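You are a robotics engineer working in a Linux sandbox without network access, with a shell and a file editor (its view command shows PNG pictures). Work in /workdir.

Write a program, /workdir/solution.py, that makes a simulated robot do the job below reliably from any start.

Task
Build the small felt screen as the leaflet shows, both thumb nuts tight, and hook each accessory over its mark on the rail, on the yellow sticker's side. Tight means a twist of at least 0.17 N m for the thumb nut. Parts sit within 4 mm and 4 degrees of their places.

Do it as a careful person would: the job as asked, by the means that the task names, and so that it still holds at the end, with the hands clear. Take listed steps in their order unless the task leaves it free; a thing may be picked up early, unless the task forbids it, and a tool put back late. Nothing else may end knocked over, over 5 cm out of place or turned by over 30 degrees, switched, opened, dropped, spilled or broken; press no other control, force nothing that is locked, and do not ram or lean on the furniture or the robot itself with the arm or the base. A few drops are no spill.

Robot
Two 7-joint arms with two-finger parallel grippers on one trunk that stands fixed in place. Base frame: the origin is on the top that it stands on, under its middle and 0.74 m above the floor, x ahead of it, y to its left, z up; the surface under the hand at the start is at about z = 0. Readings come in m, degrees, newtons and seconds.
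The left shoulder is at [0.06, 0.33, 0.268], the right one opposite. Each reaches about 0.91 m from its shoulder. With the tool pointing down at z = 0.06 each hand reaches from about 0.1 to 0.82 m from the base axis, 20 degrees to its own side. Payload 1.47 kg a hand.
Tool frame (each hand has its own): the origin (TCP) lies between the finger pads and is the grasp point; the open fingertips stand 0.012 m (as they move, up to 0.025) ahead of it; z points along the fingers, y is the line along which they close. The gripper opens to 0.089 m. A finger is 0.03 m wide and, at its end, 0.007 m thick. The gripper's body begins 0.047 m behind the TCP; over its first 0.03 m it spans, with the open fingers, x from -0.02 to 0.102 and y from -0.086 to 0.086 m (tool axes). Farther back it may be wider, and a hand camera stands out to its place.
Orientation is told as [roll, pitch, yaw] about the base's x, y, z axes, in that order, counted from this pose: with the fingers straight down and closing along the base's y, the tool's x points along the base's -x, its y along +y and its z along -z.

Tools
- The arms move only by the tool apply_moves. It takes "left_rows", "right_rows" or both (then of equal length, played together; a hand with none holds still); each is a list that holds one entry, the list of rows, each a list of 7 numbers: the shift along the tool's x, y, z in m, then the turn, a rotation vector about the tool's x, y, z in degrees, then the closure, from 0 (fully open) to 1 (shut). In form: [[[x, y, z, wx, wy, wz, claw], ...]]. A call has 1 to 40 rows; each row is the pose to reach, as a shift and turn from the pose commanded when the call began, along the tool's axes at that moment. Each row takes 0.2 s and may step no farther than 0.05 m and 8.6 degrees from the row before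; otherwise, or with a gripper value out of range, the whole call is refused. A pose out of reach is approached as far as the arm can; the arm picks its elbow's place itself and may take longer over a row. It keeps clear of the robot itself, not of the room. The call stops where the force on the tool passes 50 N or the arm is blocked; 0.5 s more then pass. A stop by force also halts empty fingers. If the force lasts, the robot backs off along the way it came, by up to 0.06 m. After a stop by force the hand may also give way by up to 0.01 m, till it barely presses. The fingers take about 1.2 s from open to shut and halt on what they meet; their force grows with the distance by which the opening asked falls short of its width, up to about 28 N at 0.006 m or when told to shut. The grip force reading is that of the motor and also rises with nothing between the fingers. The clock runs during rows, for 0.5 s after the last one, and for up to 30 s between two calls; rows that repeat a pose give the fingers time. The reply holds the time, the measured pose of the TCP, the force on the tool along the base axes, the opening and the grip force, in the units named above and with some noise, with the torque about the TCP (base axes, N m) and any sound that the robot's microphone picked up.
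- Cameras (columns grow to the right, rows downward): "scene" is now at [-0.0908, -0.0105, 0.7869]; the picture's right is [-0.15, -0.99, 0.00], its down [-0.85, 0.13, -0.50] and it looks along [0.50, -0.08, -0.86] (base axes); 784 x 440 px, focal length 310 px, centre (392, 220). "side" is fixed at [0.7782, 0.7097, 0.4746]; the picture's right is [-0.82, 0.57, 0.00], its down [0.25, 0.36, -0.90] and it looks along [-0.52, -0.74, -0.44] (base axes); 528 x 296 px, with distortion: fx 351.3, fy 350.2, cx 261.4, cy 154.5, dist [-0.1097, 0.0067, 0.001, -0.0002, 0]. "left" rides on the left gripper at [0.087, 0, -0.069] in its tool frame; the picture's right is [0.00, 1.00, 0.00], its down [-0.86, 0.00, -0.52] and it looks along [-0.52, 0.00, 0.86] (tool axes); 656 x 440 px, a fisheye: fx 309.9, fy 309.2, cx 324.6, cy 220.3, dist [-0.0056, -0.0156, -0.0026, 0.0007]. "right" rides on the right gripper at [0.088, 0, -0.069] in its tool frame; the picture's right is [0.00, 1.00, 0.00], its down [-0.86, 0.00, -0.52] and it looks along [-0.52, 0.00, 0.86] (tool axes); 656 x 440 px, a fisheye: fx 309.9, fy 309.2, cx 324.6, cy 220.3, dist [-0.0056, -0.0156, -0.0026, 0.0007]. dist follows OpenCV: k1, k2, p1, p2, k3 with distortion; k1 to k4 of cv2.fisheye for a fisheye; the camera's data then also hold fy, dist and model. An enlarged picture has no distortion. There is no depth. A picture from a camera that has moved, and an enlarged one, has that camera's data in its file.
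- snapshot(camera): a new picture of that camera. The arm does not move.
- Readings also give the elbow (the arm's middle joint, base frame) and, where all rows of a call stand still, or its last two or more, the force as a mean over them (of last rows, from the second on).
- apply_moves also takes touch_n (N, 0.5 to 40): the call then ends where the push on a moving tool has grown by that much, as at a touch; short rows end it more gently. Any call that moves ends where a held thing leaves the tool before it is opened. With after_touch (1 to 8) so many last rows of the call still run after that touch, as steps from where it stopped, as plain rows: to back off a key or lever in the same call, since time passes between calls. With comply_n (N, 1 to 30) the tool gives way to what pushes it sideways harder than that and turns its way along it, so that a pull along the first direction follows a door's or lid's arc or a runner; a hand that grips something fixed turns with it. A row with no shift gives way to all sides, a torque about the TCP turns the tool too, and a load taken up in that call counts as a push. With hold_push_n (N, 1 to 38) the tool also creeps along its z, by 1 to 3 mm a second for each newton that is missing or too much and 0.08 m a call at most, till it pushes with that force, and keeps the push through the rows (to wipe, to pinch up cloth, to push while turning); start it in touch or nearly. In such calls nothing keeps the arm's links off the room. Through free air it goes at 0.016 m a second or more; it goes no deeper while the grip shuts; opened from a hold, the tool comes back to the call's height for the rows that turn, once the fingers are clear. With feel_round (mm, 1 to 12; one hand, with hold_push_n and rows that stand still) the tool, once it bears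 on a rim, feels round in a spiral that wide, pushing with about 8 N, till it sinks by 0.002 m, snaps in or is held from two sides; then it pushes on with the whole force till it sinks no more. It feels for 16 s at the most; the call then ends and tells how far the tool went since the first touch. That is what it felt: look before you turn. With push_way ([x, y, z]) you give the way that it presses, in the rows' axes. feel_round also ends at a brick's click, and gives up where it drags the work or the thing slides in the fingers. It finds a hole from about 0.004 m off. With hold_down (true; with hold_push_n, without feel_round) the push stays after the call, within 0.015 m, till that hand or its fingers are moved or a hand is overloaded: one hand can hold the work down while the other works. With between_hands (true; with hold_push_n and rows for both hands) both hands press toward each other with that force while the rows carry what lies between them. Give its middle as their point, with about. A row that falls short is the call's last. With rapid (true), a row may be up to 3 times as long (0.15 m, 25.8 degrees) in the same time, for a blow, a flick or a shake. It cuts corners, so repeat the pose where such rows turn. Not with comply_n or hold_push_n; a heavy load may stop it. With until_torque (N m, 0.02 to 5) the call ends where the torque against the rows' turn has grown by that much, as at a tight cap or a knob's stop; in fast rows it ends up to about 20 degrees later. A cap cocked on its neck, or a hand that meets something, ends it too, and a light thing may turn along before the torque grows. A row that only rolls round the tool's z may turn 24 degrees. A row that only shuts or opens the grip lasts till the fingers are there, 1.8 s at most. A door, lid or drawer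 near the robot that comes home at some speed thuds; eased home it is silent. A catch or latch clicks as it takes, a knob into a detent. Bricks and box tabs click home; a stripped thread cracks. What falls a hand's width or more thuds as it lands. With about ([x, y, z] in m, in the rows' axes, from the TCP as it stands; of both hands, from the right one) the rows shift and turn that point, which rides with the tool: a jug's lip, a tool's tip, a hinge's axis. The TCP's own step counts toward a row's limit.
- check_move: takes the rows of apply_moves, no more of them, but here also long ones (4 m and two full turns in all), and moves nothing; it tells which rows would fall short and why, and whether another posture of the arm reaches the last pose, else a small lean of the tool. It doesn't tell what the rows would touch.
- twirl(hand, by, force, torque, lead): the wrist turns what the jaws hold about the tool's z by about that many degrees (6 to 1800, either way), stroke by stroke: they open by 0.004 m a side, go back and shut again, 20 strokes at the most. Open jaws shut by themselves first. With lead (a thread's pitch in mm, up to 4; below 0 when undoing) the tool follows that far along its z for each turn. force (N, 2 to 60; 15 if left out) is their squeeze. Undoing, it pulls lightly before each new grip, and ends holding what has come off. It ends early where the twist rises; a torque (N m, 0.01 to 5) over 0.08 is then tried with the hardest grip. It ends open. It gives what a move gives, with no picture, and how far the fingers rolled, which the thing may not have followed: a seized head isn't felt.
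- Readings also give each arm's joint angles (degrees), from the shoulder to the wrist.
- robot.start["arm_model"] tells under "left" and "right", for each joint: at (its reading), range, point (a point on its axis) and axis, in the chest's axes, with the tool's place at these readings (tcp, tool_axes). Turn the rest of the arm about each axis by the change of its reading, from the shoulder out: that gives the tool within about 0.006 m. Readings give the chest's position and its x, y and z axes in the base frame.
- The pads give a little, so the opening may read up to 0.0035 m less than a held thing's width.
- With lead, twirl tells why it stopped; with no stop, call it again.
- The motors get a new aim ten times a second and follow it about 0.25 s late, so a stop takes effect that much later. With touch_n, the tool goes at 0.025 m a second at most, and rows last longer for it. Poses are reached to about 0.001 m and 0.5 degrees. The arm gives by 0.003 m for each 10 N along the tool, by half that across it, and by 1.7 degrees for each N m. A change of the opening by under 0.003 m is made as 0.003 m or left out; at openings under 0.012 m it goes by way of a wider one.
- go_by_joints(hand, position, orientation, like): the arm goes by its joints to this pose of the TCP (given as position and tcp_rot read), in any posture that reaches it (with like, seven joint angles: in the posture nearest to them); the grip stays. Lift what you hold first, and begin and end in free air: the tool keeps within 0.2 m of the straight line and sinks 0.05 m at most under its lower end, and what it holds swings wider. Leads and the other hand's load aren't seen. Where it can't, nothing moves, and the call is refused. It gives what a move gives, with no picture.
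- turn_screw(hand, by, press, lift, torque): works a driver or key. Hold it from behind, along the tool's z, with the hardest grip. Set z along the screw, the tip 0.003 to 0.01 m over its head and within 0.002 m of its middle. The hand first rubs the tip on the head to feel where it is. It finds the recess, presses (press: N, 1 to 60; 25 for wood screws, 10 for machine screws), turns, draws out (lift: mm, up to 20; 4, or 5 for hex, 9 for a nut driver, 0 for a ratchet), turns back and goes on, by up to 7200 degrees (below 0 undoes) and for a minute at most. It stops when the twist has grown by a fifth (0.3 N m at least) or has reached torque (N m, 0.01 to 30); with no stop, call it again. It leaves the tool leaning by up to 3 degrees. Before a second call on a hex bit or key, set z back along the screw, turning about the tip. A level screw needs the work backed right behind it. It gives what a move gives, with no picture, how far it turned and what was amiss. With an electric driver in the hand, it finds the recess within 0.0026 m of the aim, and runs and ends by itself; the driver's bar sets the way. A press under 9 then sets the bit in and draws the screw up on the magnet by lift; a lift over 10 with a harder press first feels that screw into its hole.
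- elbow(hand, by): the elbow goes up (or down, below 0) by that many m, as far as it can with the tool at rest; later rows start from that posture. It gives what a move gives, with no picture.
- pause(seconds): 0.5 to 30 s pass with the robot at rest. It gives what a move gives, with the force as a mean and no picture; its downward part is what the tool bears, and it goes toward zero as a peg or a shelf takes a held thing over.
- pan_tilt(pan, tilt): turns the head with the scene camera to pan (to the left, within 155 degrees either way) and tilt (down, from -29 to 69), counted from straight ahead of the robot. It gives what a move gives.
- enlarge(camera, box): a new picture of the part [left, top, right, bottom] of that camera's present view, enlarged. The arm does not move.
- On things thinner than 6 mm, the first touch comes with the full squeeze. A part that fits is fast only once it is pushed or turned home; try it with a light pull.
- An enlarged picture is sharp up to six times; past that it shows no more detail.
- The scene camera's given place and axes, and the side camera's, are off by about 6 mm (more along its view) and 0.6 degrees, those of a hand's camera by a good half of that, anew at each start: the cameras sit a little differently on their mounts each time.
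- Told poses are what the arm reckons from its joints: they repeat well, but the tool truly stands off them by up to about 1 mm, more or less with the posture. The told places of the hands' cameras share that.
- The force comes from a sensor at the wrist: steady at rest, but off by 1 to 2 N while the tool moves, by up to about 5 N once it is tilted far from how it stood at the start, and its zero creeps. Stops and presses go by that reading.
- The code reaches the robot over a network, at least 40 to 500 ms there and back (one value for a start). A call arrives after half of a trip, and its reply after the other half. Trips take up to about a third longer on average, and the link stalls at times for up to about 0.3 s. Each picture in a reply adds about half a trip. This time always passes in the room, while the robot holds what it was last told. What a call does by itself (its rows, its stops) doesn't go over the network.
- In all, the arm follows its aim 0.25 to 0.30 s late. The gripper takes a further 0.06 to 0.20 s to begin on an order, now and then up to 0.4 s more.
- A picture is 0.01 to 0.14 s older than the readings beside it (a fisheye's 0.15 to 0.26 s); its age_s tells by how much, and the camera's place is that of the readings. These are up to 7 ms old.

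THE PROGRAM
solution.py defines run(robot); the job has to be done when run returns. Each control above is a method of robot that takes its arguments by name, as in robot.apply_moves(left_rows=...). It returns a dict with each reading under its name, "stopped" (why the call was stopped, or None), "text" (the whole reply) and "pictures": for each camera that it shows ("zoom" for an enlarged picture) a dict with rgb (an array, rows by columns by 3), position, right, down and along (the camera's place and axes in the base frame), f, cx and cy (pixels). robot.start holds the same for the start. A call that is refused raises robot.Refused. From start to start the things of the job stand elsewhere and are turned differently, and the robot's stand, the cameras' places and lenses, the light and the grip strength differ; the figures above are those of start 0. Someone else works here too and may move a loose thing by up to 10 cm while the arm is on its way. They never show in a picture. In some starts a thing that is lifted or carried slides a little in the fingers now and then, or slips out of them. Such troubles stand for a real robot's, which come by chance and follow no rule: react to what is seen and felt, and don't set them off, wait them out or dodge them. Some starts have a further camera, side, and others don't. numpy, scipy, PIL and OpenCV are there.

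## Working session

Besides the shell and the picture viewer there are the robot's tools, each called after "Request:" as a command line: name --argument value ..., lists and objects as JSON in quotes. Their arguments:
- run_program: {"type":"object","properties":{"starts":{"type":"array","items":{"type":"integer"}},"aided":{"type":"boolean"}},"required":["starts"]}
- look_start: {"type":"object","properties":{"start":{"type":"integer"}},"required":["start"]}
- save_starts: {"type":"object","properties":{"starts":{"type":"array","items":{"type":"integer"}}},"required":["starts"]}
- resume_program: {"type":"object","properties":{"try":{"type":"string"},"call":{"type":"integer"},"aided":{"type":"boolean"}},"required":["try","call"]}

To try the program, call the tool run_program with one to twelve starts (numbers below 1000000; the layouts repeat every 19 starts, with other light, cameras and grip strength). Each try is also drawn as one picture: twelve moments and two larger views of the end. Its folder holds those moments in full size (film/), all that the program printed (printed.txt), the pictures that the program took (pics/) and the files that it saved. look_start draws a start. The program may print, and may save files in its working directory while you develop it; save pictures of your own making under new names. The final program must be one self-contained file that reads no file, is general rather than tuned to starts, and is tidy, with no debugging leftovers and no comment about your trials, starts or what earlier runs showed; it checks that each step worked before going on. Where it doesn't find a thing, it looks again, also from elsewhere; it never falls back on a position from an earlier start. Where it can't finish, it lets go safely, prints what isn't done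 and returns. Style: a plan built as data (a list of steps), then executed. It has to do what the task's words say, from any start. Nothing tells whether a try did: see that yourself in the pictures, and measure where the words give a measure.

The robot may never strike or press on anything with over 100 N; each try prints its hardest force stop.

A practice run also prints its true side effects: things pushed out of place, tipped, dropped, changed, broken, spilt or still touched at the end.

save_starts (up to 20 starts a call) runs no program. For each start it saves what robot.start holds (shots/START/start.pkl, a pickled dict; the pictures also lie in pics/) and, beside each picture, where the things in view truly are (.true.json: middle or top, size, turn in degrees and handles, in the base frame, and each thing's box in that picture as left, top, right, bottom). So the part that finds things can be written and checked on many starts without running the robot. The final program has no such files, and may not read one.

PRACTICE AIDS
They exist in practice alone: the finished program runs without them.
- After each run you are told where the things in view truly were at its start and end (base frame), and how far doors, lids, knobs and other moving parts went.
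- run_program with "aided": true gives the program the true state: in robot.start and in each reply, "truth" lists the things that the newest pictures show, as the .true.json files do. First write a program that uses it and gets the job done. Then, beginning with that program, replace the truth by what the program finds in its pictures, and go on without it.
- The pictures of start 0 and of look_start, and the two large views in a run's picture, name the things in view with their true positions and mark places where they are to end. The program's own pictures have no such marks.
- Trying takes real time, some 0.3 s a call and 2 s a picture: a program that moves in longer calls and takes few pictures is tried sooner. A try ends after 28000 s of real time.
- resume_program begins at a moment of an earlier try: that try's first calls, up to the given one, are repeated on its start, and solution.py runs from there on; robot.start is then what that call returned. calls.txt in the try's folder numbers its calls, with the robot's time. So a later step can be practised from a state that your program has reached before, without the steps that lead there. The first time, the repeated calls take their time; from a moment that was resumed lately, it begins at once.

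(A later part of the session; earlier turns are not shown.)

```bash
cd /workdir && cat dev/src/10_geometry.py dev/src/20_shapes.py dev/src/30_vision.py
```

```text
"""Builds the small felt screen of the leaflet and hangs its four accessories on the rail.

The parts are found by matching their models to the pictures. The job is the list PLAN; each
step fetches one part, lines it up with its place by the hand's camera, sets it in by touch and
checks the result. Lengths are in m and angles in degrees, except where a name or a comment says mm.
"""
import collections
import functools
import itertools
from dataclasses import dataclass

import cv2
import numpy as np
from scipy.spatial import Delaunay
from scipy.spatial.transform import Rotation

MM = 0.001
FULL_OPENING = 0.0888


class Setback(Exception):
    """An attempt did not work out; the step may be tried again."""


class Mishap(Setback):
    """A setback that came by chance and says nothing against the way that was chosen."""


# ---------------------------------------------------------------- poses (4 x 4 matrices)

def frame(x=0.0, y=0.0, z=0.0, yaw=0.0, pitch=0.0, roll=0.0):
    pose = np.eye(4)
    pose[:3, :3] = Rotation.from_euler("xyz", [roll, pitch, yaw], degrees=True).as_matrix()
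    pose[:3, 3] = x, y, z
    return pose


def nudge(vector):
    """The pose of a shift and a rotation vector in radians."""
    pose = np.eye(4)
    pose[:3, :3] = cv2.Rodrigues(np.asarray(vector[3:6], float))[0]
    pose[:3, 3] = vector[:3]
    return pose


def as_vector(pose):
    return np.r_[pose[:3, 3], Rotation.from_matrix(pose[:3, :3]).as_rotvec()]


def inverse(pose):
    return np.linalg.inv(pose)


def carry(pose, points):
    return np.asarray(points, float) @ pose[:3, :3].T + pose[:3, 3]


def carry_all(poses, points):
    return points @ poses[:, :3, :3].transpose(0, 2, 1) + poses[:, None, :3, 3]


def shifted(pose, shift):
    moved = pose.copy()
    moved[:3, 3] += shift
    return moved


def raised(pose, height):
    return shifted(pose, [0.0, 0.0, height])


def heading(pose):
    return np.degrees(np.arctan2(pose[1, 0], pose[0, 0]))


def level(pose, z=0.0):
    """The pose set upright at a height."""
    return frame(*pose[:2, 3], z, heading(pose))


def gap_between(a, b):
    """Distance and angle between two poses."""
    step = as_vector(inverse(a) @ b)
    return np.linalg.norm(step[:3]), np.degrees(np.linalg.norm(step[3:]))


def lengths(vectors):
    return np.linalg.norm(vectors, axis=-1)


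def wrap(angle):
    return (angle + 180.0) % 360.0 - 180.0


FINGERS_DOWN = np.diag([-1.0, 1.0, -1.0, 1.0])


# ---------------------------------------------------------------- models of the parts

class Shape:
    """A rigid thing as boxes and upright cylinders, with the edges and colours that a camera sees.

    The building methods take mm.
    """

    def __init__(self, colour=None):
        self.colour = colour
        self.boxes = np.zeros((0, 2, 3))
        self.drums = []
        self.points = np.zeros((0, 3))
        self.tangents = np.zeros((0, 3))
        self.labels = np.zeros(0, int)
        self.spots = []
        self.members = [self]

    def add_edges(self, points, tangents, labels=0):
        """Points with the same label belong to one edge."""
        labels = np.broadcast_to(labels, len(points)) + self.labels.max(initial=0) + 1
        self.points = np.vstack([self.points, points])
        self.tangents = np.vstack([self.tangents, np.broadcast_to(tangents, np.shape(points))])
        self.labels = np.r_[self.labels, labels]

    def line(self, start, end):
        start, end = np.array(start, float), np.array(end, float)
        length = np.linalg.norm(end - start)
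        count = int(np.clip(length / 3, 3, 36))
        share = np.linspace(0, 1, 2 * count + 1)[1::2, None] * 0.9 + 0.05
        self.add_edges((start + share * (end - start)) * MM, (end - start) / length, np.arange(count) // 18)

    def rectangle(self, xs, ys, z):
        for x in xs:
            self.line((x, ys[0], z), (x, ys[1], z))
        for y in ys:
            self.line((xs[0], y, z), (xs[1], y, z))

    def circle(self, x, y, z, radius, count=24):
        angle = np.linspace(0, 2 * np.pi, count, endpoint=False)
        ring = np.c_[np.cos(angle), np.sin(angle), 0 * angle]
        self.add_edges((ring * radius + (x, y, z)) * MM, np.cross([0, 0, 1], ring), np.arange(count) * 4 // count)

    def box(self, xs, ys, zs, edges="top bottom sides", inset=0.15):
        """A solid; its edges are drawn in a little because they are rounded."""
        self.boxes = np.vstack([self.boxes, [np.array([xs, ys, zs]).T * MM]])
        xs, ys, zs = ((low + inset, high - inset) for low, high in (xs, ys, zs))
        if "top" in edges:
            self.rectangle(xs, ys, zs[1])
        if "bottom" in edges:
            self.rectangle(xs, ys, zs[0])
        if "sides" in edges:
            for x, y in itertools.product(xs, ys):
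                self.line((x, y, zs[0]), (x, y, zs[1]))

    def drum(self, radius, low, high):
        self.drums.append((0.0, 0.0, low * MM, high * MM, radius * MM))

    def paint(self, colour, xs, ys, zs):
        self.spots += [(colour, np.array(spot) * MM) for spot in itertools.product(xs, ys, zs)]

    def include(self, other, pose):
        """Adds another shape; one with solids may be turned by quarter turns only."""
        self.add_edges(carry(pose, other.points), other.tangents @ pose[:3, :3].T, other.labels)
        self.spots += [(colour, carry(pose, spot)) for colour, spot in other.spots]
        self.boxes = np.vstack([self.boxes, np.sort(carry(pose, other.boxes), axis=1)])
        self.drums += [(*carry(pose, (x, y, low)), carry(pose, (x, y, high))[2], radius)
                       for x, y, low, high, radius in other.drums]
        self.members += other.members

    def solids(self):
        """All solids as boxes."""
        drums = [[(x - r, y - r, low), (x + r, y + r, high)] for x, y, low, high, r in self.drums]
        return np.array([*self.boxes, *drums]).reshape(-1, 2, 3)

    def corners(self):
        return np.array([c for box in self.solids() for c in itertools.product(*box.T)])

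    def skin(self):
        """Points all over the solids' faces."""
        grids = []
        for low, high in self.solids():
            ticks = [np.linspace(a, b, int((b - a) / (11 * MM)) + 2) for a, b in zip(low, high)]
            grid = np.array(list(itertools.product(*ticks)))
            grids.append(grid[((grid == low) | (grid == high)).any(1)])
        return np.vstack(grids)

    def hides(self, points, eye, grow=-0.45 * MM):
        """Which of the points this shape covers from the eye; all in the shape's axes."""
        ray = eye - points
        ray[np.abs(ray) < 1e-9] = 1e-9
        hidden = np.zeros(len(points), bool)
        for low, high in self.boxes:
            a, b = (low - grow - points) / ray, (high + grow - points) / ray
            enter, leave = np.minimum(a, b).max(1), np.maximum(a, b).min(1)
            hidden |= (enter < leave) & (leave > 0) & (enter < 1)
        for x, y, low, high, radius in self.drums:
            a, b = (low - grow - points[:, 2]) / ray[:, 2], (high + grow - points[:, 2]) / ray[:, 2]
            enter, leave = np.maximum(np.minimum(a, b), 0), np.minimum(np.maximum(a, b), 1)
            start, way = points[:, :2] - (x, y), ray[:, :2]
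            nearest = np.clip(-(start * way).sum(1) / (way ** 2).sum(1), enter, leave)
            hidden |= (enter < leave) & (lengths(start + nearest[:, None] * way) < radius + grow)
        return hidden

    def edges_from(self, eye):
        """Points, tangents and labels of the edges that show from the eye."""
        points, tangents, labels = [self.points], [self.tangents], [self.labels]
        for x, y, low, high, radius in self.drums:
            distance = np.hypot(eye[0] - x, eye[1] - y)
            for side in (-1, 1) if distance > 3 * radius else ():
                angle = np.arctan2(eye[1] - y, eye[0] - x) + side * np.arccos(radius / distance)
                heights = np.linspace(low, high, 10)[1:-1]
                points.append([(x + radius * np.cos(angle), y + radius * np.sin(angle), z) for z in heights])
                tangents.append([(0, 0, 1)] * len(heights))
                labels.append([labels[-1][-1] + 1] * len(heights))
        points, tangents, labels = np.vstack(points), np.vstack(tangents), np.concatenate(labels)
        shown = ~self.hides(points, eye)
        return points[shown], tangents[shown], labels[shown]


def span(middle, size):
    return middle - size / 2, middle + size / 2


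def foot_shape():
    shape = Shape("dark")
    shape.box(span(0, 350), span(0, 105), (2, 10), "top bottom", 0.25)
    for x in (-150, 150):
        for side in (-1, 1):
            shape.box(span(x + side * 15.25, 4), span(12.5, 28.5), (10, 32), "")
            shape.box(span(x, 34.5), span(12.5 + side * 12.25, 4), (10, 32), "")
        shape.rectangle(span(x, 27.4), span(12.5, 21.1), 31.7)
        shape.rectangle(span(x, 33.9), span(12.5, 27.8), 31.7)
        shape.rectangle(span(x, 34.5), span(12.5, 28.5), 10.1)
    shape.rectangle((-30, 30), (-47.6, -33.3), 10.4)
    shape.paint("yellow", (0, -22, 22), (-40.5,), (10,))
    shape.paint("dark", (-165, 165, -110, 110, -50, 50), (44, -40), (10,))
    return shape


def post_shape():
    shape = Shape()
    for side in (-1, 1):
        shape.box(span(0, 26), span(side * 7.6, 4.8), (0, 155), inset=0.1)
    shape.box(span(0, 14), span(0, 10.4), (0, 155), "")
    for x, z in itertools.product((-6.9, 6.9), (0.1, 154.9)):
        shape.line((x, -5, z), (x, 5, z))
    shape.drum(3, 155, 177)
    shape.circle(0, 0, 177.9, 2.0, 10)
    shape.paint("plain", (0, -9, 9), (-7, 7), (150,))
    return shape


def panel_shape(colour):
    shape = Shape(colour if colour in HUES else None)
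    shape.box(span(0, 284), span(0, 9), (0, 66), inset=0.1)
    shape.paint(colour, (0, -132, 132, -90, 90, -45, 45), (0,), (63, 35))
    return shape


def rail_shape():
    shape = Shape()
    shape.box(span(0, 330), span(0, 20), (0, 14), "top bottom", 0.25)
    for x in (-150, 150):
        shape.circle(x, 0, 14, 4.25, 12)
    for x in (-96, -32, 32, 96):
        shape.rectangle(span(x, 16), span(0, 9), 14.1)
    shape.paint("dark", (32, -96, 96, -32), (0,), (14,))
    shape.paint("light", (-125, -64, 0, 64, 125), (0,), (14,))
    return shape


def nut_shape():
    shape = Shape("dark")
    shape.drum(7.8, 0, 11)
    shape.drum(12.3, 11, 21.7)
    shape.circle(0, 0, 0.1, 7.8, 20)
    shape.circle(0, 0, 11.2, 12.2, 28)
    shape.circle(0, 0, 21.5, 12.2, 28)
    shape.paint("dark", (0, -6, 6), (0, -6, 6), (21,))
    return shape


def accessory_shape(colour, width, height, depth, rim):
    """The origin lies under the middle of the hook's gap, and y points to the hook's lip."""
    shape, xs, front = Shape(colour), span(0, width), -13.5 - depth
    shape.box(xs, (-13.5, 13.5), (height - 3, height), "top", 0.2)
    shape.box(xs, (-13.5, -10.5), (0, height - 3), "sides", 0.2)
    shape.box(xs, (10.5, 13.5), (height - 17, height - 3), "bottom sides", 0.2)
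    for x in xs:
        shape.line((x * 0.99, -10, height - 2.8), (x * 0.99, 10, height - 2.8))
    if rim:
        shape.box(xs, (front, -13.5), (0, rim), inset=0.55)
    else:
        shape.box(xs, (front, -13.5), (0, 6), "top bottom", 0.2)
        shape.box(xs, (front, front + 6), (6, 24), "top sides", 0.2)
    across = (4 - width / 2, width / 2 - 4)
    shape.paint(colour, (0,), (0,), (height,))
    shape.paint(colour, across, (front + 4, -18), (rim or 6,))
    shape.paint(colour, across, (9, -9), (height,))
    shape.paint(colour, across, (front + 4, -15), (4,))
    return shape


def post_holder_shape():
    shape = Shape()
    shape.box(span(0, 60), span(0, 120), (0, 12), "top bottom")
    for y in (-35, 35):
        shape.box(span(0, 40), span(y, 34), (12, 28), "top")
    shape.paint("wood", (0,), (0,), (12,))
    shape.paint("wood", (-25, 25), (-54, 54, 0), (12,))
    return shape


def panel_holder_shape():
    shape = Shape()
    shape.box(span(0, 140), span(0, 80), (0, 12), "bottom")
    for y in (-33, -15, 15, 33):
        shape.box(span(0, 140), span(y, 8), (12, 28), "")
    return shape


def leaflet_shape():
    """The leaning sheet with its printed frames, on the steps of a solid wedge; y runs to its back."""
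    shape, sheet = Shape(), Shape()
    sheet.rectangle((10, 192), (18, 75), 0)
    sheet.rectangle((-197, 0, 197), (10, 275), 0)
    sheet.rectangle((-197, 197), (98, 187), 0)
    for colour, x in (("green", 120), ("red", 52), ("yellow", 86), ("purple", 155)):
        sheet.paint(colour, (x,), (42,), (0,))
    sheet.paint("dark", (22, 180), (28,), (0,))
    sheet.paint("light", (-180, -20), (30, 80), (0,))
    shape.include(sheet, frame(0, -97.5 * MM, 0, roll=62))
    for low in range(0, 265, 22):
        shape.box(span(0, 420), (-96.5 + (low + 22) * 0.53, 96.5), (low, low + 22), "")
    return shape


def fingertip_reach(opening):
    """How far the fingertips stand ahead of the TCP."""
    return np.sqrt(0.055 ** 2 - (opening / 2 - 0.009) ** 2) - 0.0298


@functools.lru_cache(None)
def gripper_shape(opening, camera=True):
    """The gripper in the tool's axes."""
    shape, tip, inner = Shape(), fingertip_reach(opening) / MM, opening / 2 / MM
    for side in (-1, 1):
        for half, ys, zs in ((16, (0, 7), (tip - 42, tip)), (10, (7, 13), (tip - 42, tip - 10)),
                             (16, (4, 18), (tip - 70, tip - 40)), (8, (18, 50 - inner / 6), (-85, tip - 50))):
            shape.box((-half, half), sorted(side * (inner + y) for y in ys), zs, "")
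    shape.box((-26, 32), (-52, 52), (-85, -47), "")
    shape.box((-37, 37), (-52, 52), (-160, -85), "")
    shape.box((-57, -37), (-20, 20), (-122, -81), "")
    if camera:
        shape.box((37, 80), (-6, 6), (-128, -88), "")
        shape.box((77, 113), (-13, 13), (-101, -65), "")
    return shape


# ---------------------------------------------------------------- pictures and model matching

HUES = {"red": (0, 16), "wood": (32, 14), "yellow": (47, 16), "green": (140, 30),
        "blue": (212, 18), "purple": (266, 22)}


def ramp(values, low, high):
    return np.clip((values - low) / (high - low), 0, 1)


class View:
    """A camera at a pose; covers() lists the (shape, pose) of all that may stand in its way."""

    def __init__(self, data, eye, covers=list):
        self.size = np.array(np.shape(data["rgb"])[1::-1])
        self.eye = eye
        self.covers = covers
        self.focal = np.array([data["f"], data.get("fy", data["f"])], float)
        self.centre = np.array([data["cx"], data["cy"]], float) - 0.5
        self.fisheye = np.array(data["dist"]) if data.get("model") == "fisheye" else None

    def project(self, points):
        local = (points - self.eye[:3, 3]) @ self.eye[:3, :3]
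        if self.fisheye is None:
            return local[..., :2] / np.maximum(local[..., 2:], 1e-3) * self.focal + self.centre
        radius = lengths(local[..., :2]) + 1e-12
        angle = np.arctan2(radius, local[..., 2])
        bent = angle * np.polyval([*self.fisheye[::-1], 1], angle ** 2)
        return local[..., :2] * (bent / radius)[..., None] * self.focal + self.centre

    def inside(self, pixels, margin=0.0):
        return ((pixels > margin) & (pixels < self.size - 1 - margin)).all(-1)

    def shows(self, points, own, margin=2.0):
        """Which points lie in the picture with nothing in front of them but their own shape."""
        shown = self.inside(self.project(points), margin)
        for shape, pose in self.covers():
            if shape not in own.members and shown.any():
                back = inverse(pose)
                shown[shown] = ~shape.hides(carry(back, points[shown]), carry(back, self.eye[:3, 3]), 0.8 * MM)
        return shown

    def pixel_size(self, place):
        return np.linalg.norm(place - self.eye[:3, 3]) / self.focal[0]


class Picture(View):
    def __init__(self, data, eye, covers=list):
        super().__init__(data, eye, covers)
        self.rgb = np.asarray(data["rgb"], np.float32)
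        self.white = self.table_colour()
        self.tones = cv2.GaussianBlur(100 * np.sqrt(self.rgb / self.white + 0.02), (0, 0), 0.9)
        self.tints = {}

    def table_colour(self):
        pixels = self.rgb[::4, ::4].reshape(-1, 3) + 1
        level = pixels.mean(1)
        light = pixels[level >= 0.72 * np.percentile(level, 90)]
        return np.median(light, axis=0)

    @staticmethod
    def sample(image, pixels):
        pixels = np.clip(pixels, -9, 9999).astype(np.float32)
        return cv2.remap(image, pixels[..., 0], pixels[..., 1], cv2.INTER_LINEAR)

    def tint(self, colour):
        """How well each pixel goes with the colour, from 0 to 1."""
        if colour not in self.tints:
            balanced = cv2.GaussianBlur((self.rgb / self.white).astype(np.float32), (0, 0), 1.0)
            hue, strength, level = cv2.split(cv2.cvtColor(balanced, cv2.COLOR_RGB2HSV))
            plain = ramp(strength * np.minimum(level / 0.3, 1), 0.4, 0.25)
            if colour in HUES:
                middle, width = HUES[colour]
                least = {"yellow": 0.45, "wood": 0.2}.get(colour, 0.22)
                match = ramp(np.abs(wrap(hue - middle)), 1.5 * width, 0.8 * width)
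                match *= ramp(strength, least, least + 0.12) * ramp(level, 0.08, 0.16)
            else:
                match = plain * {"dark": ramp(level, 0.68, 0.52), "light": ramp(level, 0.45, 0.7),
                                 "grey": ramp(level, 0.9, 0.72) * ramp(level, 0.1, 0.2),
                                 "plain": ramp(level, 0.2, 0.35)}[colour]
            self.tints[colour] = match.astype(np.float32)
        return self.tints[colour]

    def look_up(self, image, pixels, *layer):
        """The image's values at the pixels, and a half for those outside."""
        cells = np.clip(np.rint(pixels), 0, self.size - 1).astype(int)
        return np.where(self.inside(pixels), image[(*layer, cells[..., 1], cells[..., 0])], 0.5)

    def colour_at(self, colour, points):
        return self.look_up(self.tint(colour), self.project(points))

    def edge_layers(self, slack):
        """For eight directions, how clearly an edge runs that way within slack pixels."""
        across, down = (cv2.Sobel(self.tones, cv2.CV_32F, *way) / 8 for way in ((1, 0), (0, 1)))
        noise = max(np.percentile(lengths(across), 40), 0.25)
        disc = cv2.getStructuringElement(cv2.MORPH_ELLIPSE, (2 * int(slack) + 1,) * 2)
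        layers = []
        for angle in np.arange(8) * np.pi / 8:
            change = lengths(down * np.cos(angle) - across * np.sin(angle))
            change -= 1.2 * lengths(across * np.cos(angle) + down * np.sin(angle))
            layer = cv2.dilate(np.sqrt(ramp(change, 1.5 * noise, 5 * noise + 4)), disc)
            layers.append(cv2.GaussianBlur(layer, (0, 0), 0.4 * slack + 0.3))
        return np.array(layers)

    def match_edges(self, shape, pose, reach):
        """Looks for the shape's edges within reach of where the pose puts them.

        Gives for each edge point in view its place, how far the picture's edge lies off (m),
        how that distance changes as the point moves, how distinct the edge is (0 for none), and
        how many points share its edge.
        """
        points, tangents, labels = shape.edges_from(carry(inverse(pose), self.eye[:3, 3]))
        points, tangents = carry(pose, points), tangents @ pose[:3, :3].T
        shown = self.shows(points, shape, 5)
        points, tangents, labels = points[shown], tangents[shown], labels[shown]
        if not len(points):
            return points, np.zeros(0), points, np.zeros(0), labels
        pixels = self.project(points)
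        slopes = np.stack([self.project(points + step) - pixels for step in np.eye(3) * 1e-5], -1) / 1e-5
        along = np.einsum("nij,nj->ni", slopes, tangents)
        along /= lengths(along)[:, None] + 1e-9
        normal = along[:, ::-1] * (1, -1)
        levers = np.einsum("ni,nij->nj", normal, slopes)
        scale = lengths(levers)
        width = max(reach * np.median(scale), 1.5)
        steps = np.arange(-np.ceil(width) - 2, np.ceil(width) + 2.1, 0.5)
        line = pixels[:, None] + steps[:, None] * normal[:, None]
        profile = np.mean([self.sample(self.tones, line + k * along[:, None]) for k in (-3, -1.5, 0, 1.5, 3)], 0)
        change, steps = lengths(profile[:, 2:] - profile[:, :-2]), steps[1:-1]
        before, here, after = change[:, :-2], change[:, 1:-1], change[:, 2:]
        steps = steps[1:-1]
        peaks = (here >= before) & (here > after) & (np.abs(steps) <= width) & self.inside(line[:, 2:-2], 2)
        rating = peaks * np.sqrt(here) * np.exp(-0.7 * (steps / width) ** 2)
        best = np.arange(len(points)), rating.argmax(1)
        bend = np.minimum(before[best] - 2 * here[best] + after[best], -1e-6)
        offset = steps[best[1]] + 0.25 * np.clip((before[best] - after[best]) / bend, -2, 2)
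        noise = max(np.percentile(change, 30), 0.25)
        distinct = ramp(here[best], 2 * noise, 6 * noise + 1.5) * peaks[best]
        return points, offset / scale, levers / scale[:, None], distinct, np.bincount(labels)[labels]

    def spill(self, shape, pose):
        """How much of the shape's own colour there is just outside its outline."""
        if not shape.colour:
            return 0.0
        mask = np.zeros(self.size[::-1], np.uint8)
        for pixels in self.project(carry(pose, shape.corners())).reshape(-1, 8, 2):
            cv2.fillConvexPoly(mask, cv2.convexHull(np.clip(pixels, -9999, 9999).astype(np.int32)), 1)
        away = cv2.distanceTransform(1 - mask, cv2.DIST_L2, 3) * self.pixel_size(pose[:3, 3])
        ring = self.tint(shape.colour)[(away > 2.5 * MM) & (away < 8 * MM)]
        return ring.mean() if len(ring) else 0.0

    def agreement(self, shape, pose):
        """How well the picture confirms the shape at this pose by edges and colours, from 0 to 1,
        and the share of the shape's edges that is in view."""
        slack = max(0.5 * MM, 0.8 * self.pixel_size(pose[:3, 3]))
        points, offset, _, distinct, _ = self.match_edges(shape, pose, 2.5 * slack)
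        if len(points) < 8:
            return 0.0, 0.0
        rating = np.mean(ramp(distinct, 0, 0.5) * (np.abs(offset) < slack))
        spots = carry(pose, [spot for _, spot in shape.spots])
        rating *= np.mean([self.colour_at(shape.spots[index][0], spots[index])
                           for index in np.flatnonzero(self.shows(spots, shape))] or [1.0])
        return rating, len(points) / len(shape.edges_from(carry(inverse(pose), self.eye[:3, 3]))[0])


def rate(pictures, shape, pose):
    """The pictures' agreement with the shape at this pose, weighted by how much each shows of it."""
    ratings, shares = np.transpose([picture.agreement(shape, pose) for picture in pictures])
    return float(ratings @ shares / max(shares.sum(), 1e-3))


def search(picture, shape, guess, distance, angle, count=4):
    """The few poses that look most like the shape, among those that lie as the guess does but are
    shifted over the table by up to distance and turned about the vertical by up to angle."""
    anchor = carry(guess, shape.spots[0][1])
    pixel = picture.pixel_size(anchor)
    step = np.clip(distance / 12, 1 * MM, 3.5 * MM)
    ticks = np.arange(-distance, distance + step / 2, step)
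    places = anchor + np.stack(np.meshgrid(ticks, ticks, [0.0]), -1).reshape(-1, 3)
    places = places[picture.colour_at(shape.spots[0][0], places) > 0.3]
    if distance > 0.05:
        places = places[picture.shows(places, shape) & (places[:, 0] > 0.02)]
    radius = lengths((carry(guess, shape.points) - anchor)[:, :2]).max()
    turns = np.linspace(-angle, angle, 2 * int(np.radians(angle) * radius / step / 1.3) + 1)
    turned = np.array([frame(yaw=turn) @ shifted(guess, -anchor) for turn in turns])
    place, turn = np.indices((len(places), len(turns))).reshape(2, -1)
    misses = np.zeros(len(place))
    for index, (colour, spot) in enumerate(shape.spots[1:]):
        misses += 1 - picture.colour_at(colour, places[place] + carry_all(turned, spot[None])[turn, 0])
        keep = np.argsort(misses, kind="stable")[:max(12000, len(misses) // 2)]
        keep = keep[misses[keep] < 1.2 + 0.3 * index]
        place, turn, misses = place[keep], turn[keep], misses[keep]
    poses = turned[turn[:20000]]
    poses[:, :3, 3] += places[place[:20000]]
    if not len(poses):
        return []
    ratings = rate_edges(picture, shape, poses, max(0.7 * step / pixel, 1)) - 0.5 * misses[:20000] / len(shape.spots)
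    corners, best = carry_all(poses, shape.corners()[[0, -1]]), []
    while len(best) < count and ratings.max() > 0:
        best.append(poses[ratings.argmax()])
        ratings[lengths(corners - corners[ratings.argmax()]).max(1) < 3.5 * step] = 0
    return best


def rate_edges(picture, shape, poses, slack):
    """How well the picture's edges go with the shape at each of many poses."""
    layers, ratings = picture.edge_layers(slack), np.zeros(len(poses))
    eyes = np.einsum("nji,nj->ni", poses[:, :3, :3], picture.eye[:3, 3] - poses[:, :3, 3])
    _, groups = np.unique(np.rint(4 * eyes / lengths(eyes)[:, None]), axis=0, return_inverse=True)
    for group in range(groups.max() + 1):
        members = np.flatnonzero(groups == group)
        points, tangents, _ = shape.edges_from(eyes[members].mean(0))
        points = points[::len(points) // 90 + 1]
        tangents = tangents[::len(tangents) // 90 + 1]
        pixels = picture.project(carry_all(poses[members], points))
        way = picture.project(carry_all(poses[members], points + 1e-4 * tangents)) - pixels
        direction = np.rint(np.arctan2(way[..., 1], way[..., 0]) * 8 / np.pi).astype(int) % 8
        ratings[members] = picture.look_up(layers, pixels, direction).mean(1)
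    return ratings


def edge_equations(picture, shape, pose, reach):
    """Edge points with weighted offsets and levers; points far off or faint count for little."""
    points, offset, levers, distinct, company = picture.match_edges(shape, pose, reach)
    spread = max(0.3 * reach, 0.15 * MM, 0.3 * picture.pixel_size(pose[:3, 3]))
    weight = np.sqrt(distinct / (1 + (offset / spread) ** 2) * 2 / np.maximum(company, 3)) / spread
    return points, offset * weight, levers * weight[:, None]


def moment_rows(points, levers, pose):
    """How the offsets change with a small shift and turn of a body, in the axes of its pose."""
    return np.c_[levers @ pose[:3, :3], np.cross(points - pose[:3, 3], levers) @ pose[:3, :3]]


def narrowing(reach):
    """Search widths from reach down to half a millimetre, each used twice."""
    count = max(2, int(np.log(reach / (0.5 * MM)) / np.log(1.6)) + 1)
    return np.repeat(np.geomspace(reach, 0.5 * MM, count), 2)


def fit(pictures, shape, guess, doubt, reach, pivot=None):
    """The pose near the guess at which the shape's edges lie on those of the pictures.

    doubt tells how far the guess may be off, in mm along and degrees about the axes of the pivot,
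    which are the base's axes at the shape's origin unless given.
    """
    pivot = frame(*guess[:3, 3]) if pivot is None else pivot
    inner = inverse(pivot) @ guess
    stiffness = np.diag(1 / np.r_[np.array(doubt[:3]) * MM, np.radians(doubt[3:])])
    moved = pivot
    for width in narrowing(reach):
        rows, wanted = [stiffness], [-stiffness @ as_vector(inverse(pivot) @ moved)]
        for picture in pictures:
            points, offset, levers = edge_equations(picture, shape, moved @ inner, width)
            rows.append(moment_rows(points, levers, moved))
            wanted.append(offset)
        moved = moved @ nudge(np.linalg.lstsq(np.vstack(rows), np.concatenate(wanted), rcond=None)[0])
    return moved @ inner


def fit_mount(pictures, shape, poses):
    """Finds how a hand's camera sits off its told place, from views of one thing on the table
    and the pose that each of them gives for it.

    Each view may also be shifted a little by itself, as the arm's readings are not exact.
    Gives the camera's correction and the thing's pose.
    """
    doubt = np.r_[[4 * MM] * 3, [0.006] * 3, 0.02, 0.02, 1e-5, 1e-5, 1e-5, 0.1, [0.35 * MM] * 3 * len(poses)]
    state = np.r_[np.zeros(12), np.ravel([(poses[0] - pose)[:3, 3] for pose in poses])]
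    told, upright = [picture.eye for picture in pictures], frame(*poses[0][:2, 3])
    state[14::3] -= poses[0][2, 3]
    for width in narrowing(2.5 * MM):
        place = upright @ nudge(state[6:12])
        placed = place @ frame(yaw=heading(poses[0]))
        rows, wanted = [np.diag(1 / doubt)], [-state / doubt]
        for index, picture in enumerate(pictures):
            own = slice(12 + 3 * index, 15 + 3 * index)
            picture.eye = shifted(told[index] @ nudge(state[:6]), state[own])
            points, offset, levers = edge_equations(picture, shape, placed, width)
            block = np.zeros((len(points), len(doubt)))
            block[:, :6] = -moment_rows(points, levers, picture.eye)
            block[:, 6:12] = moment_rows(points, levers, place)
            block[:, own] = -levers
            rows.append(block)
            wanted.append(offset)
        state += np.linalg.lstsq(np.vstack(rows) * doubt, np.concatenate(wanted), rcond=None)[0] * doubt
    log("mount", show(nudge(state[:6])), "own", state[12:] * 1e3)  #D
    return nudge(state[:6]), placed
```

```bash
cd /workdir && cat dev/src/40_motion.py dev/src/45_things.py
```

```text
# ---------------------------------------------------------------- the arms

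def read_pose(reply, side):
    roll, pitch, yaw = reply[side + "_tcp_rot"]
    return frame(*reply[side + "_position"], yaw, pitch, roll) @ FINGERS_DOWN


def camera_pose(data):
    pose = frame(*data["position"])
    pose[:3, :3] = Rotation.from_matrix(np.transpose([data["right"], data["down"], data["along"]])).as_matrix()
    return pose


class Chain:
    """An arm's joints and links, from the robot's description of them."""

    def __init__(self, start, side):
        model, turn = start["arm_model"][side], np.array(start["chest axes"])
        self.rest = np.array(model["at"])
        self.limits = np.array(model["range"])
        self.points = np.array(model["point"]) @ turn + start["chest position"]
        self.axes = np.array(model["axis"]) @ turn
        self.axes /= lengths(self.axes)[:, None]
        self.tool = read_pose(start, side)
        self.shoulder = self.points[1]
        shoulder, upper, elbow, wrist, flange = self.points[[1, 2, 3, 5, 6]]
        forearm = wrist + self.axes[4] * ((elbow - wrist) @ self.axes[4])
        limbs = [(1, shoulder, upper, 0.075), (3, elbow, forearm, 0.07), (3, forearm, wrist, 0.06),
                 (5, flange - 0.03 * self.tool[:3, 2], flange - 0.11 * self.tool[:3, 2], 0.05)]
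        self.balls = [(link, np.linspace(a, b, int(lengths(b - a) / 0.05) + 2), radius)
                      for link, a, b, radius in limbs]

    def links(self, joints):
        """How each link has moved since the start, for a list of postures."""
        angles = np.radians(np.atleast_2d(joints) - self.rest)
        moved, result = np.eye(4), []
        for axis, point, angle in zip(self.axes, self.points, angles.T):
            step = np.tile(np.eye(4), (len(angle), 1, 1))
            step[:, :3, :3] = Rotation.from_rotvec(angle[:, None] * axis).as_matrix()
            step[:, :3, 3] = point - step[:, :3, :3] @ point
            moved = moved @ step
            result.append(moved)
        return np.stack(result, 1)

    def tool_poses(self, joints):
        return self.links(joints)[:, 6] @ self.tool

    def limbs(self, joints):
        """Centres (by posture) and radii of balls that cover the arm."""
        links = self.links(joints)
        centres = [carry_all(links[:, link], points) for link, points, _ in self.balls]
        return np.concatenate(centres, 1), np.concatenate([[radius] * len(p) for _, p, radius in self.balls])

    def postures(self, pose):
        """Postures that reach the pose with room to spare, those with the elbow highest first."""
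        x, y = pose[:2, 3] - 0.2 * pose[:2, 2] - self.shoulder[:2]
        swivels = np.array([0.0, -25.0, 25.0, -50.0, 50.0])
        joints = np.tile([np.degrees(np.arctan2(y, x)) * self.axes[0, 2], 0, 0, 120, 0, 60, 0], (len(swivels), 1))
        joints[:, 2] = swivels
        joints[:, 0] -= swivels
        free = [0, 1, 3, 4, 5, 6]
        for turn in range(22):
            links = self.links(joints)
            tools = links[:, 6] @ self.tool
            axes = np.einsum("njab,jb->nja", links[..., :3, :3], self.axes)
            points = np.einsum("njab,jb->nja", links[..., :3, :3], self.points) + links[..., :3, 3]
            twist = Rotation.from_matrix(pose[:3, :3] @ tools[:, :3, :3].transpose(0, 2, 1)).as_rotvec()
            error = np.c_[pose[:3, 3] - tools[:, :3, 3], 0.2 * twist]
            if turn < 2:
                joints[:, 6] += np.degrees((twist * axes[:, 6]).sum(1))
                continue
            slopes = np.concatenate([np.cross(axes, tools[:, None, :3, 3] - points), 0.2 * axes], 2)[:, free]
            step = np.linalg.solve(slopes @ slopes.transpose(0, 2, 1) + 1e-5 * np.eye(6), slopes @ error[..., None])
            joints[:, free] += np.degrees(step[..., 0] / np.maximum(np.abs(step).max(1) / 0.35, 1))
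        joints = wrap(joints)
        spare = np.minimum(joints - self.limits[:, 0], self.limits[:, 1] - joints) > (5, 5, 5, 5, 5, 5, 9)
        return joints[(lengths(error) < 0.2 * MM) & spare.all(1) & (joints[:, 3] > 32) & (np.abs(joints[:, 4]) < 100)]


class Arm:
    """Moves one arm and takes pictures with its camera."""

    def __init__(self, robot, side):
        self.robot, self.side = robot, side
        self.chain = Chain(robot.start, side)
        self.read(robot.start)
        self.aim = self.pose
        self.closure = 0.0
        self.lens = robot.start["pictures"][side]
        self.mount = inverse(self.pose) @ camera_pose(self.lens)
        self.load = None
        self.hold = None

    def read(self, reply):
        self.reply = reply
        self.pose = read_pose(reply, self.side)
        self.joints = np.array(reply[self.side + "_joint angles"], float)
        self.force = np.array(reply.get(self.side + "_mean force", reply[self.side + "_force"]), float)
        self.width = reply[self.side + "_width"]

    def call(self, control, **arguments):
        """Runs one of the robot's controls and tells why it stopped, if it did."""
        try:
            self.read(getattr(self.robot, control)(**arguments))
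        except self.robot.Refused as refusal:
            raise Setback(f"the {self.side} arm cannot do that ({refusal})") from None
        self.aim, stopped = self.pose, self.reply["stopped"]
        log("  " + control, self.side, {k: v for k, v in arguments.items() if np.ndim(v) == 0 and k != "hand"} or "", show(self.pose), self.force, self.width, stopped or "", level=2)  #D
        if self.load and (self.width < 2.5 * MM or "left the tool" in (stopped or "")):
            thing, self.load = self.load, None
            log("SLIPPED", thing.name, show(self.pose @ self.hold), "from", show(thing.pose))  #D
            raise Mishap(f"the {thing.name} slipped out of the fingers")
        return stopped

    def play(self, rows, **options):
        """Runs rows of shift and turn, and keeps track of the pose that the arm aims at."""
        aim, before = self.aim @ nudge(rows[-1]), self.force
        rows = [[*map(float, row[:3]), *map(float, np.degrees(row[3:])), self.closure] for row in rows]
        stopped = self.call("apply_moves", **{self.side + "_rows": [rows]}, **options)
        distance, angle = gap_between(self.pose, aim)
        pressing = lengths(self.force - before) > 1.5 and distance < 8 * MM
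        if not stopped and (pressing or (distance < 1.6 * MM and angle < 0.7)):
            self.aim = aim
        return stopped

    def move(self, goal, pace=20 * MM, rest=1, **options):
        """Goes straight to the pose, by pace for each row, and rests there for some rows."""
        way = as_vector(inverse(self.aim) @ goal)
        count = int(np.clip(np.ceil(max(lengths(way[:3]) / pace, np.degrees(lengths(way[3:])) / 6)), 1, 40 - rest))
        return self.play([way * min(row / count, 1) for row in range(1, count + rest + 1)], **options)

    def reach(self, goal, pace=20 * MM, **options):
        """As move, but the arm has to get there."""
        stopped = self.move(goal, pace, **options)
        distance, angle = gap_between(self.pose, goal)
        if stopped or distance > 3 * MM or angle > 2:
            raise Setback(f"the {self.side} hand fell short ({stopped or 'out of reach'})")

    def steer(self, goal, point, pace=2 * MM, **options):
        """Goes to the pose, and shifts the hand till the point (in its axes) is over its place."""
        aim = goal
        for _ in range(3):
            self.reach(aim, pace, **options)
            miss = (carry(goal, point) - carry(self.pose, point)) * (1, 1, 0)
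            if np.abs(miss).max() < 0.55 * MM:
                break
            aim = shifted(aim, miss * 0.8)

    def rise(self, height, pace=8 * MM, **options):
        self.reach(raised(self.aim, height), pace, **options)

    def open_to(self, width):
        self.closure = float(np.clip(1 - width / FULL_OPENING, 0, 1))
        self.play(np.zeros((3, 6)))

    def swing(self, joints):
        """Goes to the posture joint by joint, in hops that are short enough to be nearly straight."""
        count = int(np.max(np.abs(joints - self.joints) / (35, 25, 35, 30, 35, 35, 120))) + 1
        for hop in np.linspace(self.joints, joints, count + 1)[1:]:
            goal = self.chain.tool_poses(hop)[0]
            turn = Rotation.from_matrix((goal @ FINGERS_DOWN)[:3, :3]).as_euler("xyz", degrees=True)
            stopped = self.call("go_by_joints", hand=self.side, position=goal[:3, 3].tolist(),
                                orientation=turn.tolist(), like=hop.tolist())
            if stopped or gap_between(self.pose, goal)[0] > 10 * MM:
                raise Setback(f"the {self.side} arm was stopped ({stopped or 'out of reach'})")

    def photograph(self, covers, points=None, margin=15 * MM):
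        """The camera's whole view, or an enlarged picture round the points."""
        view = View(self.lens, self.pose @ self.mount)
        if points is None:
            data = self.robot.snapshot(camera=self.side)["pictures"][self.side]
        else:
            points = np.atleast_2d(points)
            pixels = np.clip(view.project(points), 0, view.size)
            half = np.ptp(pixels, axis=0).max() / 2 + margin / view.pixel_size(points.mean(0))
            half = np.clip(half, 50, view.size[1] / 2)
            middle = np.clip((pixels.min(0) + pixels.max(0)) / 2, half, view.size - half)
            box = [int(value) for value in (*(middle - half), *(middle + half))]
            data = self.robot.enlarge(camera=self.side, box=box)["pictures"]["zoom"]
        hand = [(gripper_shape(round(self.width, 3), camera=False), self.pose)]
        hand += [(self.load.shape, self.pose @ self.hold)] if self.load else []
        return Picture(data, view.eye, lambda: hand + covers())


# ---------------------------------------------------------------- free space

class Obstacles:
    """Boxes with a rounded margin, which also serve as balls and upright rods."""

    def __init__(self):
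        self.parts = []

    def add(self, pose, low, high, radius=0.0):
        low, high = np.array(low, float), np.array(high, float)
        self.parts.append((pose @ frame(*(low + high) / 2), (high - low) / 2, radius))

    def add_thing(self, shape, pose):
        for low, high in shape.solids():
            self.add(pose, low, high)
        return self

    def distance(self, points, radii=0.0):
        """The least gap between the points, or balls round them, and the obstacles; 0.1 at most."""
        points, least = points.reshape(-1, 3), 0.1
        radii = np.resize(radii, len(points))
        low, high = points.min(0), points.max(0)
        for pose, half, radius in self.parts:
            middle = pose[:3, 3]
            if lengths(middle - np.clip(middle, low, high)) < lengths(half) + radius + radii.max() + least:
                beyond = np.abs((points - middle) @ pose[:3, :3]) - half
                gaps = lengths(np.maximum(beyond, 0)) + np.minimum(beyond.max(1), 0) - radii
                least = min(least, gaps.min() - radius)
        return least


# ---------------------------------------------------------------- the things of the job

@dataclass(eq=False)
class Grip:
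    """One way to hold a thing: the tool's pose in the thing's axes."""
    pose: np.ndarray
    width: float
    cost: float
    for_fitting: bool

    @property
    def opening(self):
        return round(self.width + 13 * MM, 3)


def grips(floor, width, yaws, fitting_tilt, aside=0):
    """Grips with the fingertips down to a height (mm), leaning more and more about the closing line.

    Those that lean by up to fitting_tilt are good for setting the thing into the screen.
    """
    found = []
    for yaw, tilt in itertools.product(yaws, (0, -14, 14, -28, 28, -42, 42)):
        lean = np.sin(np.radians(tilt)) * MM
        tips = frame(y=aside * MM, yaw=yaw) @ frame(-14 * lean, 0, floor * MM + 16 * abs(lean), pitch=tilt)
        pose = tips @ FINGERS_DOWN @ frame(z=-fingertip_reach(width * MM))
        found.append(Grip(pose, width * MM, abs(tilt) / 14, abs(tilt) <= fitting_tilt))
    return found


class Thing:
    """turns are the yaws at which it looks the same, and sights the points (mm) that fix its pose."""

    def __init__(self, shape, turns=(0,), sights=(), grips=()):
        self.shape, self.turns = shape, turns
        self.sights = np.array(sights) * MM
        self.grips = sorted(grips, key=lambda grip: grip.cost)
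        self.name = self.pose = None

    def offset(self, pose, other, points=None):
        """How far the points, or else the corners, at one pose lie from those at the other."""
        points = self.shape.corners() if points is None else points
        return min(lengths(carry(pose @ frame(yaw=turn), points) - carry(other, points)).max() for turn in self.turns)


def accessory(colour, width, height, depth, rim):
    return Thing(accessory_shape(colour, width, height, depth, rim), sights=[(0, -10, height - 10)],
                 grips=grips(height - 14, 27, (0, 180), 28) + grips(height - 30, width, (90, 270), -1, aside=-14))


def make_things():
    both_ways = (0, 180)
    things = {
        "leaflet": Thing(leaflet_shape()),
        "foot": Thing(foot_shape(), sights=[(-150, 12.5, 25), (150, 12.5, 25)]),
        "post holder": Thing(post_holder_shape(), both_ways),
        "panel holder": Thing(panel_holder_shape()),
        "rail": Thing(rail_shape(), both_ways, [(-135, 0, 14), (135, 0, 14)], grips(2, 20, both_ways, 14)),
        "pen cup": accessory("red", 46, 93, 41, 75),
        "card pocket": accessory("yellow", 50, 68, 31, 40),
        "clip dish": accessory("green", 48, 53, 47, 20),
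        "headset hook": accessory("purple", 26, 73, 48, 0),
    }
    for colour in ("grey", "blue"):
        things[colour + " panel"] = Thing(panel_shape(colour), both_ways, [(-135, 0, 55), (135, 0, 55)],
                                          grips(38, 9, both_ways, 14))
    for order in ("first", "second"):
        things[order + " post"] = Thing(post_shape(), both_ways, [(0, 0, 150)],
                                        grips(124, 20, both_ways, 28))
        things[order + " nut"] = Thing(nut_shape(), range(0, 360, 30), [(0, 0, 15)],
                                       grips(6, 25, range(0, 360, 30), 0))
    for name, thing in things.items():
        thing.name = name
    return things


# What is looked for as one group at the start, with each member's place in it.
GROUPS = [
    {"leaflet": frame()},
    {"foot": frame()},
    {"blue panel": frame(0, 0.024, 0.012), "grey panel": frame(0, -0.024, 0.012), "panel holder": frame()},
    {"post holder": frame(), "first post": frame(0, -0.035, 0.012), "second post": frame(0, 0.035, 0.012)},
    *({name: frame()} for name in ("rail", "pen cup", "card pocket", "clip dish", "headset hook",
                                   "first nut", "second nut")),
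]


def leader(group):
    return next(iter(group))
```

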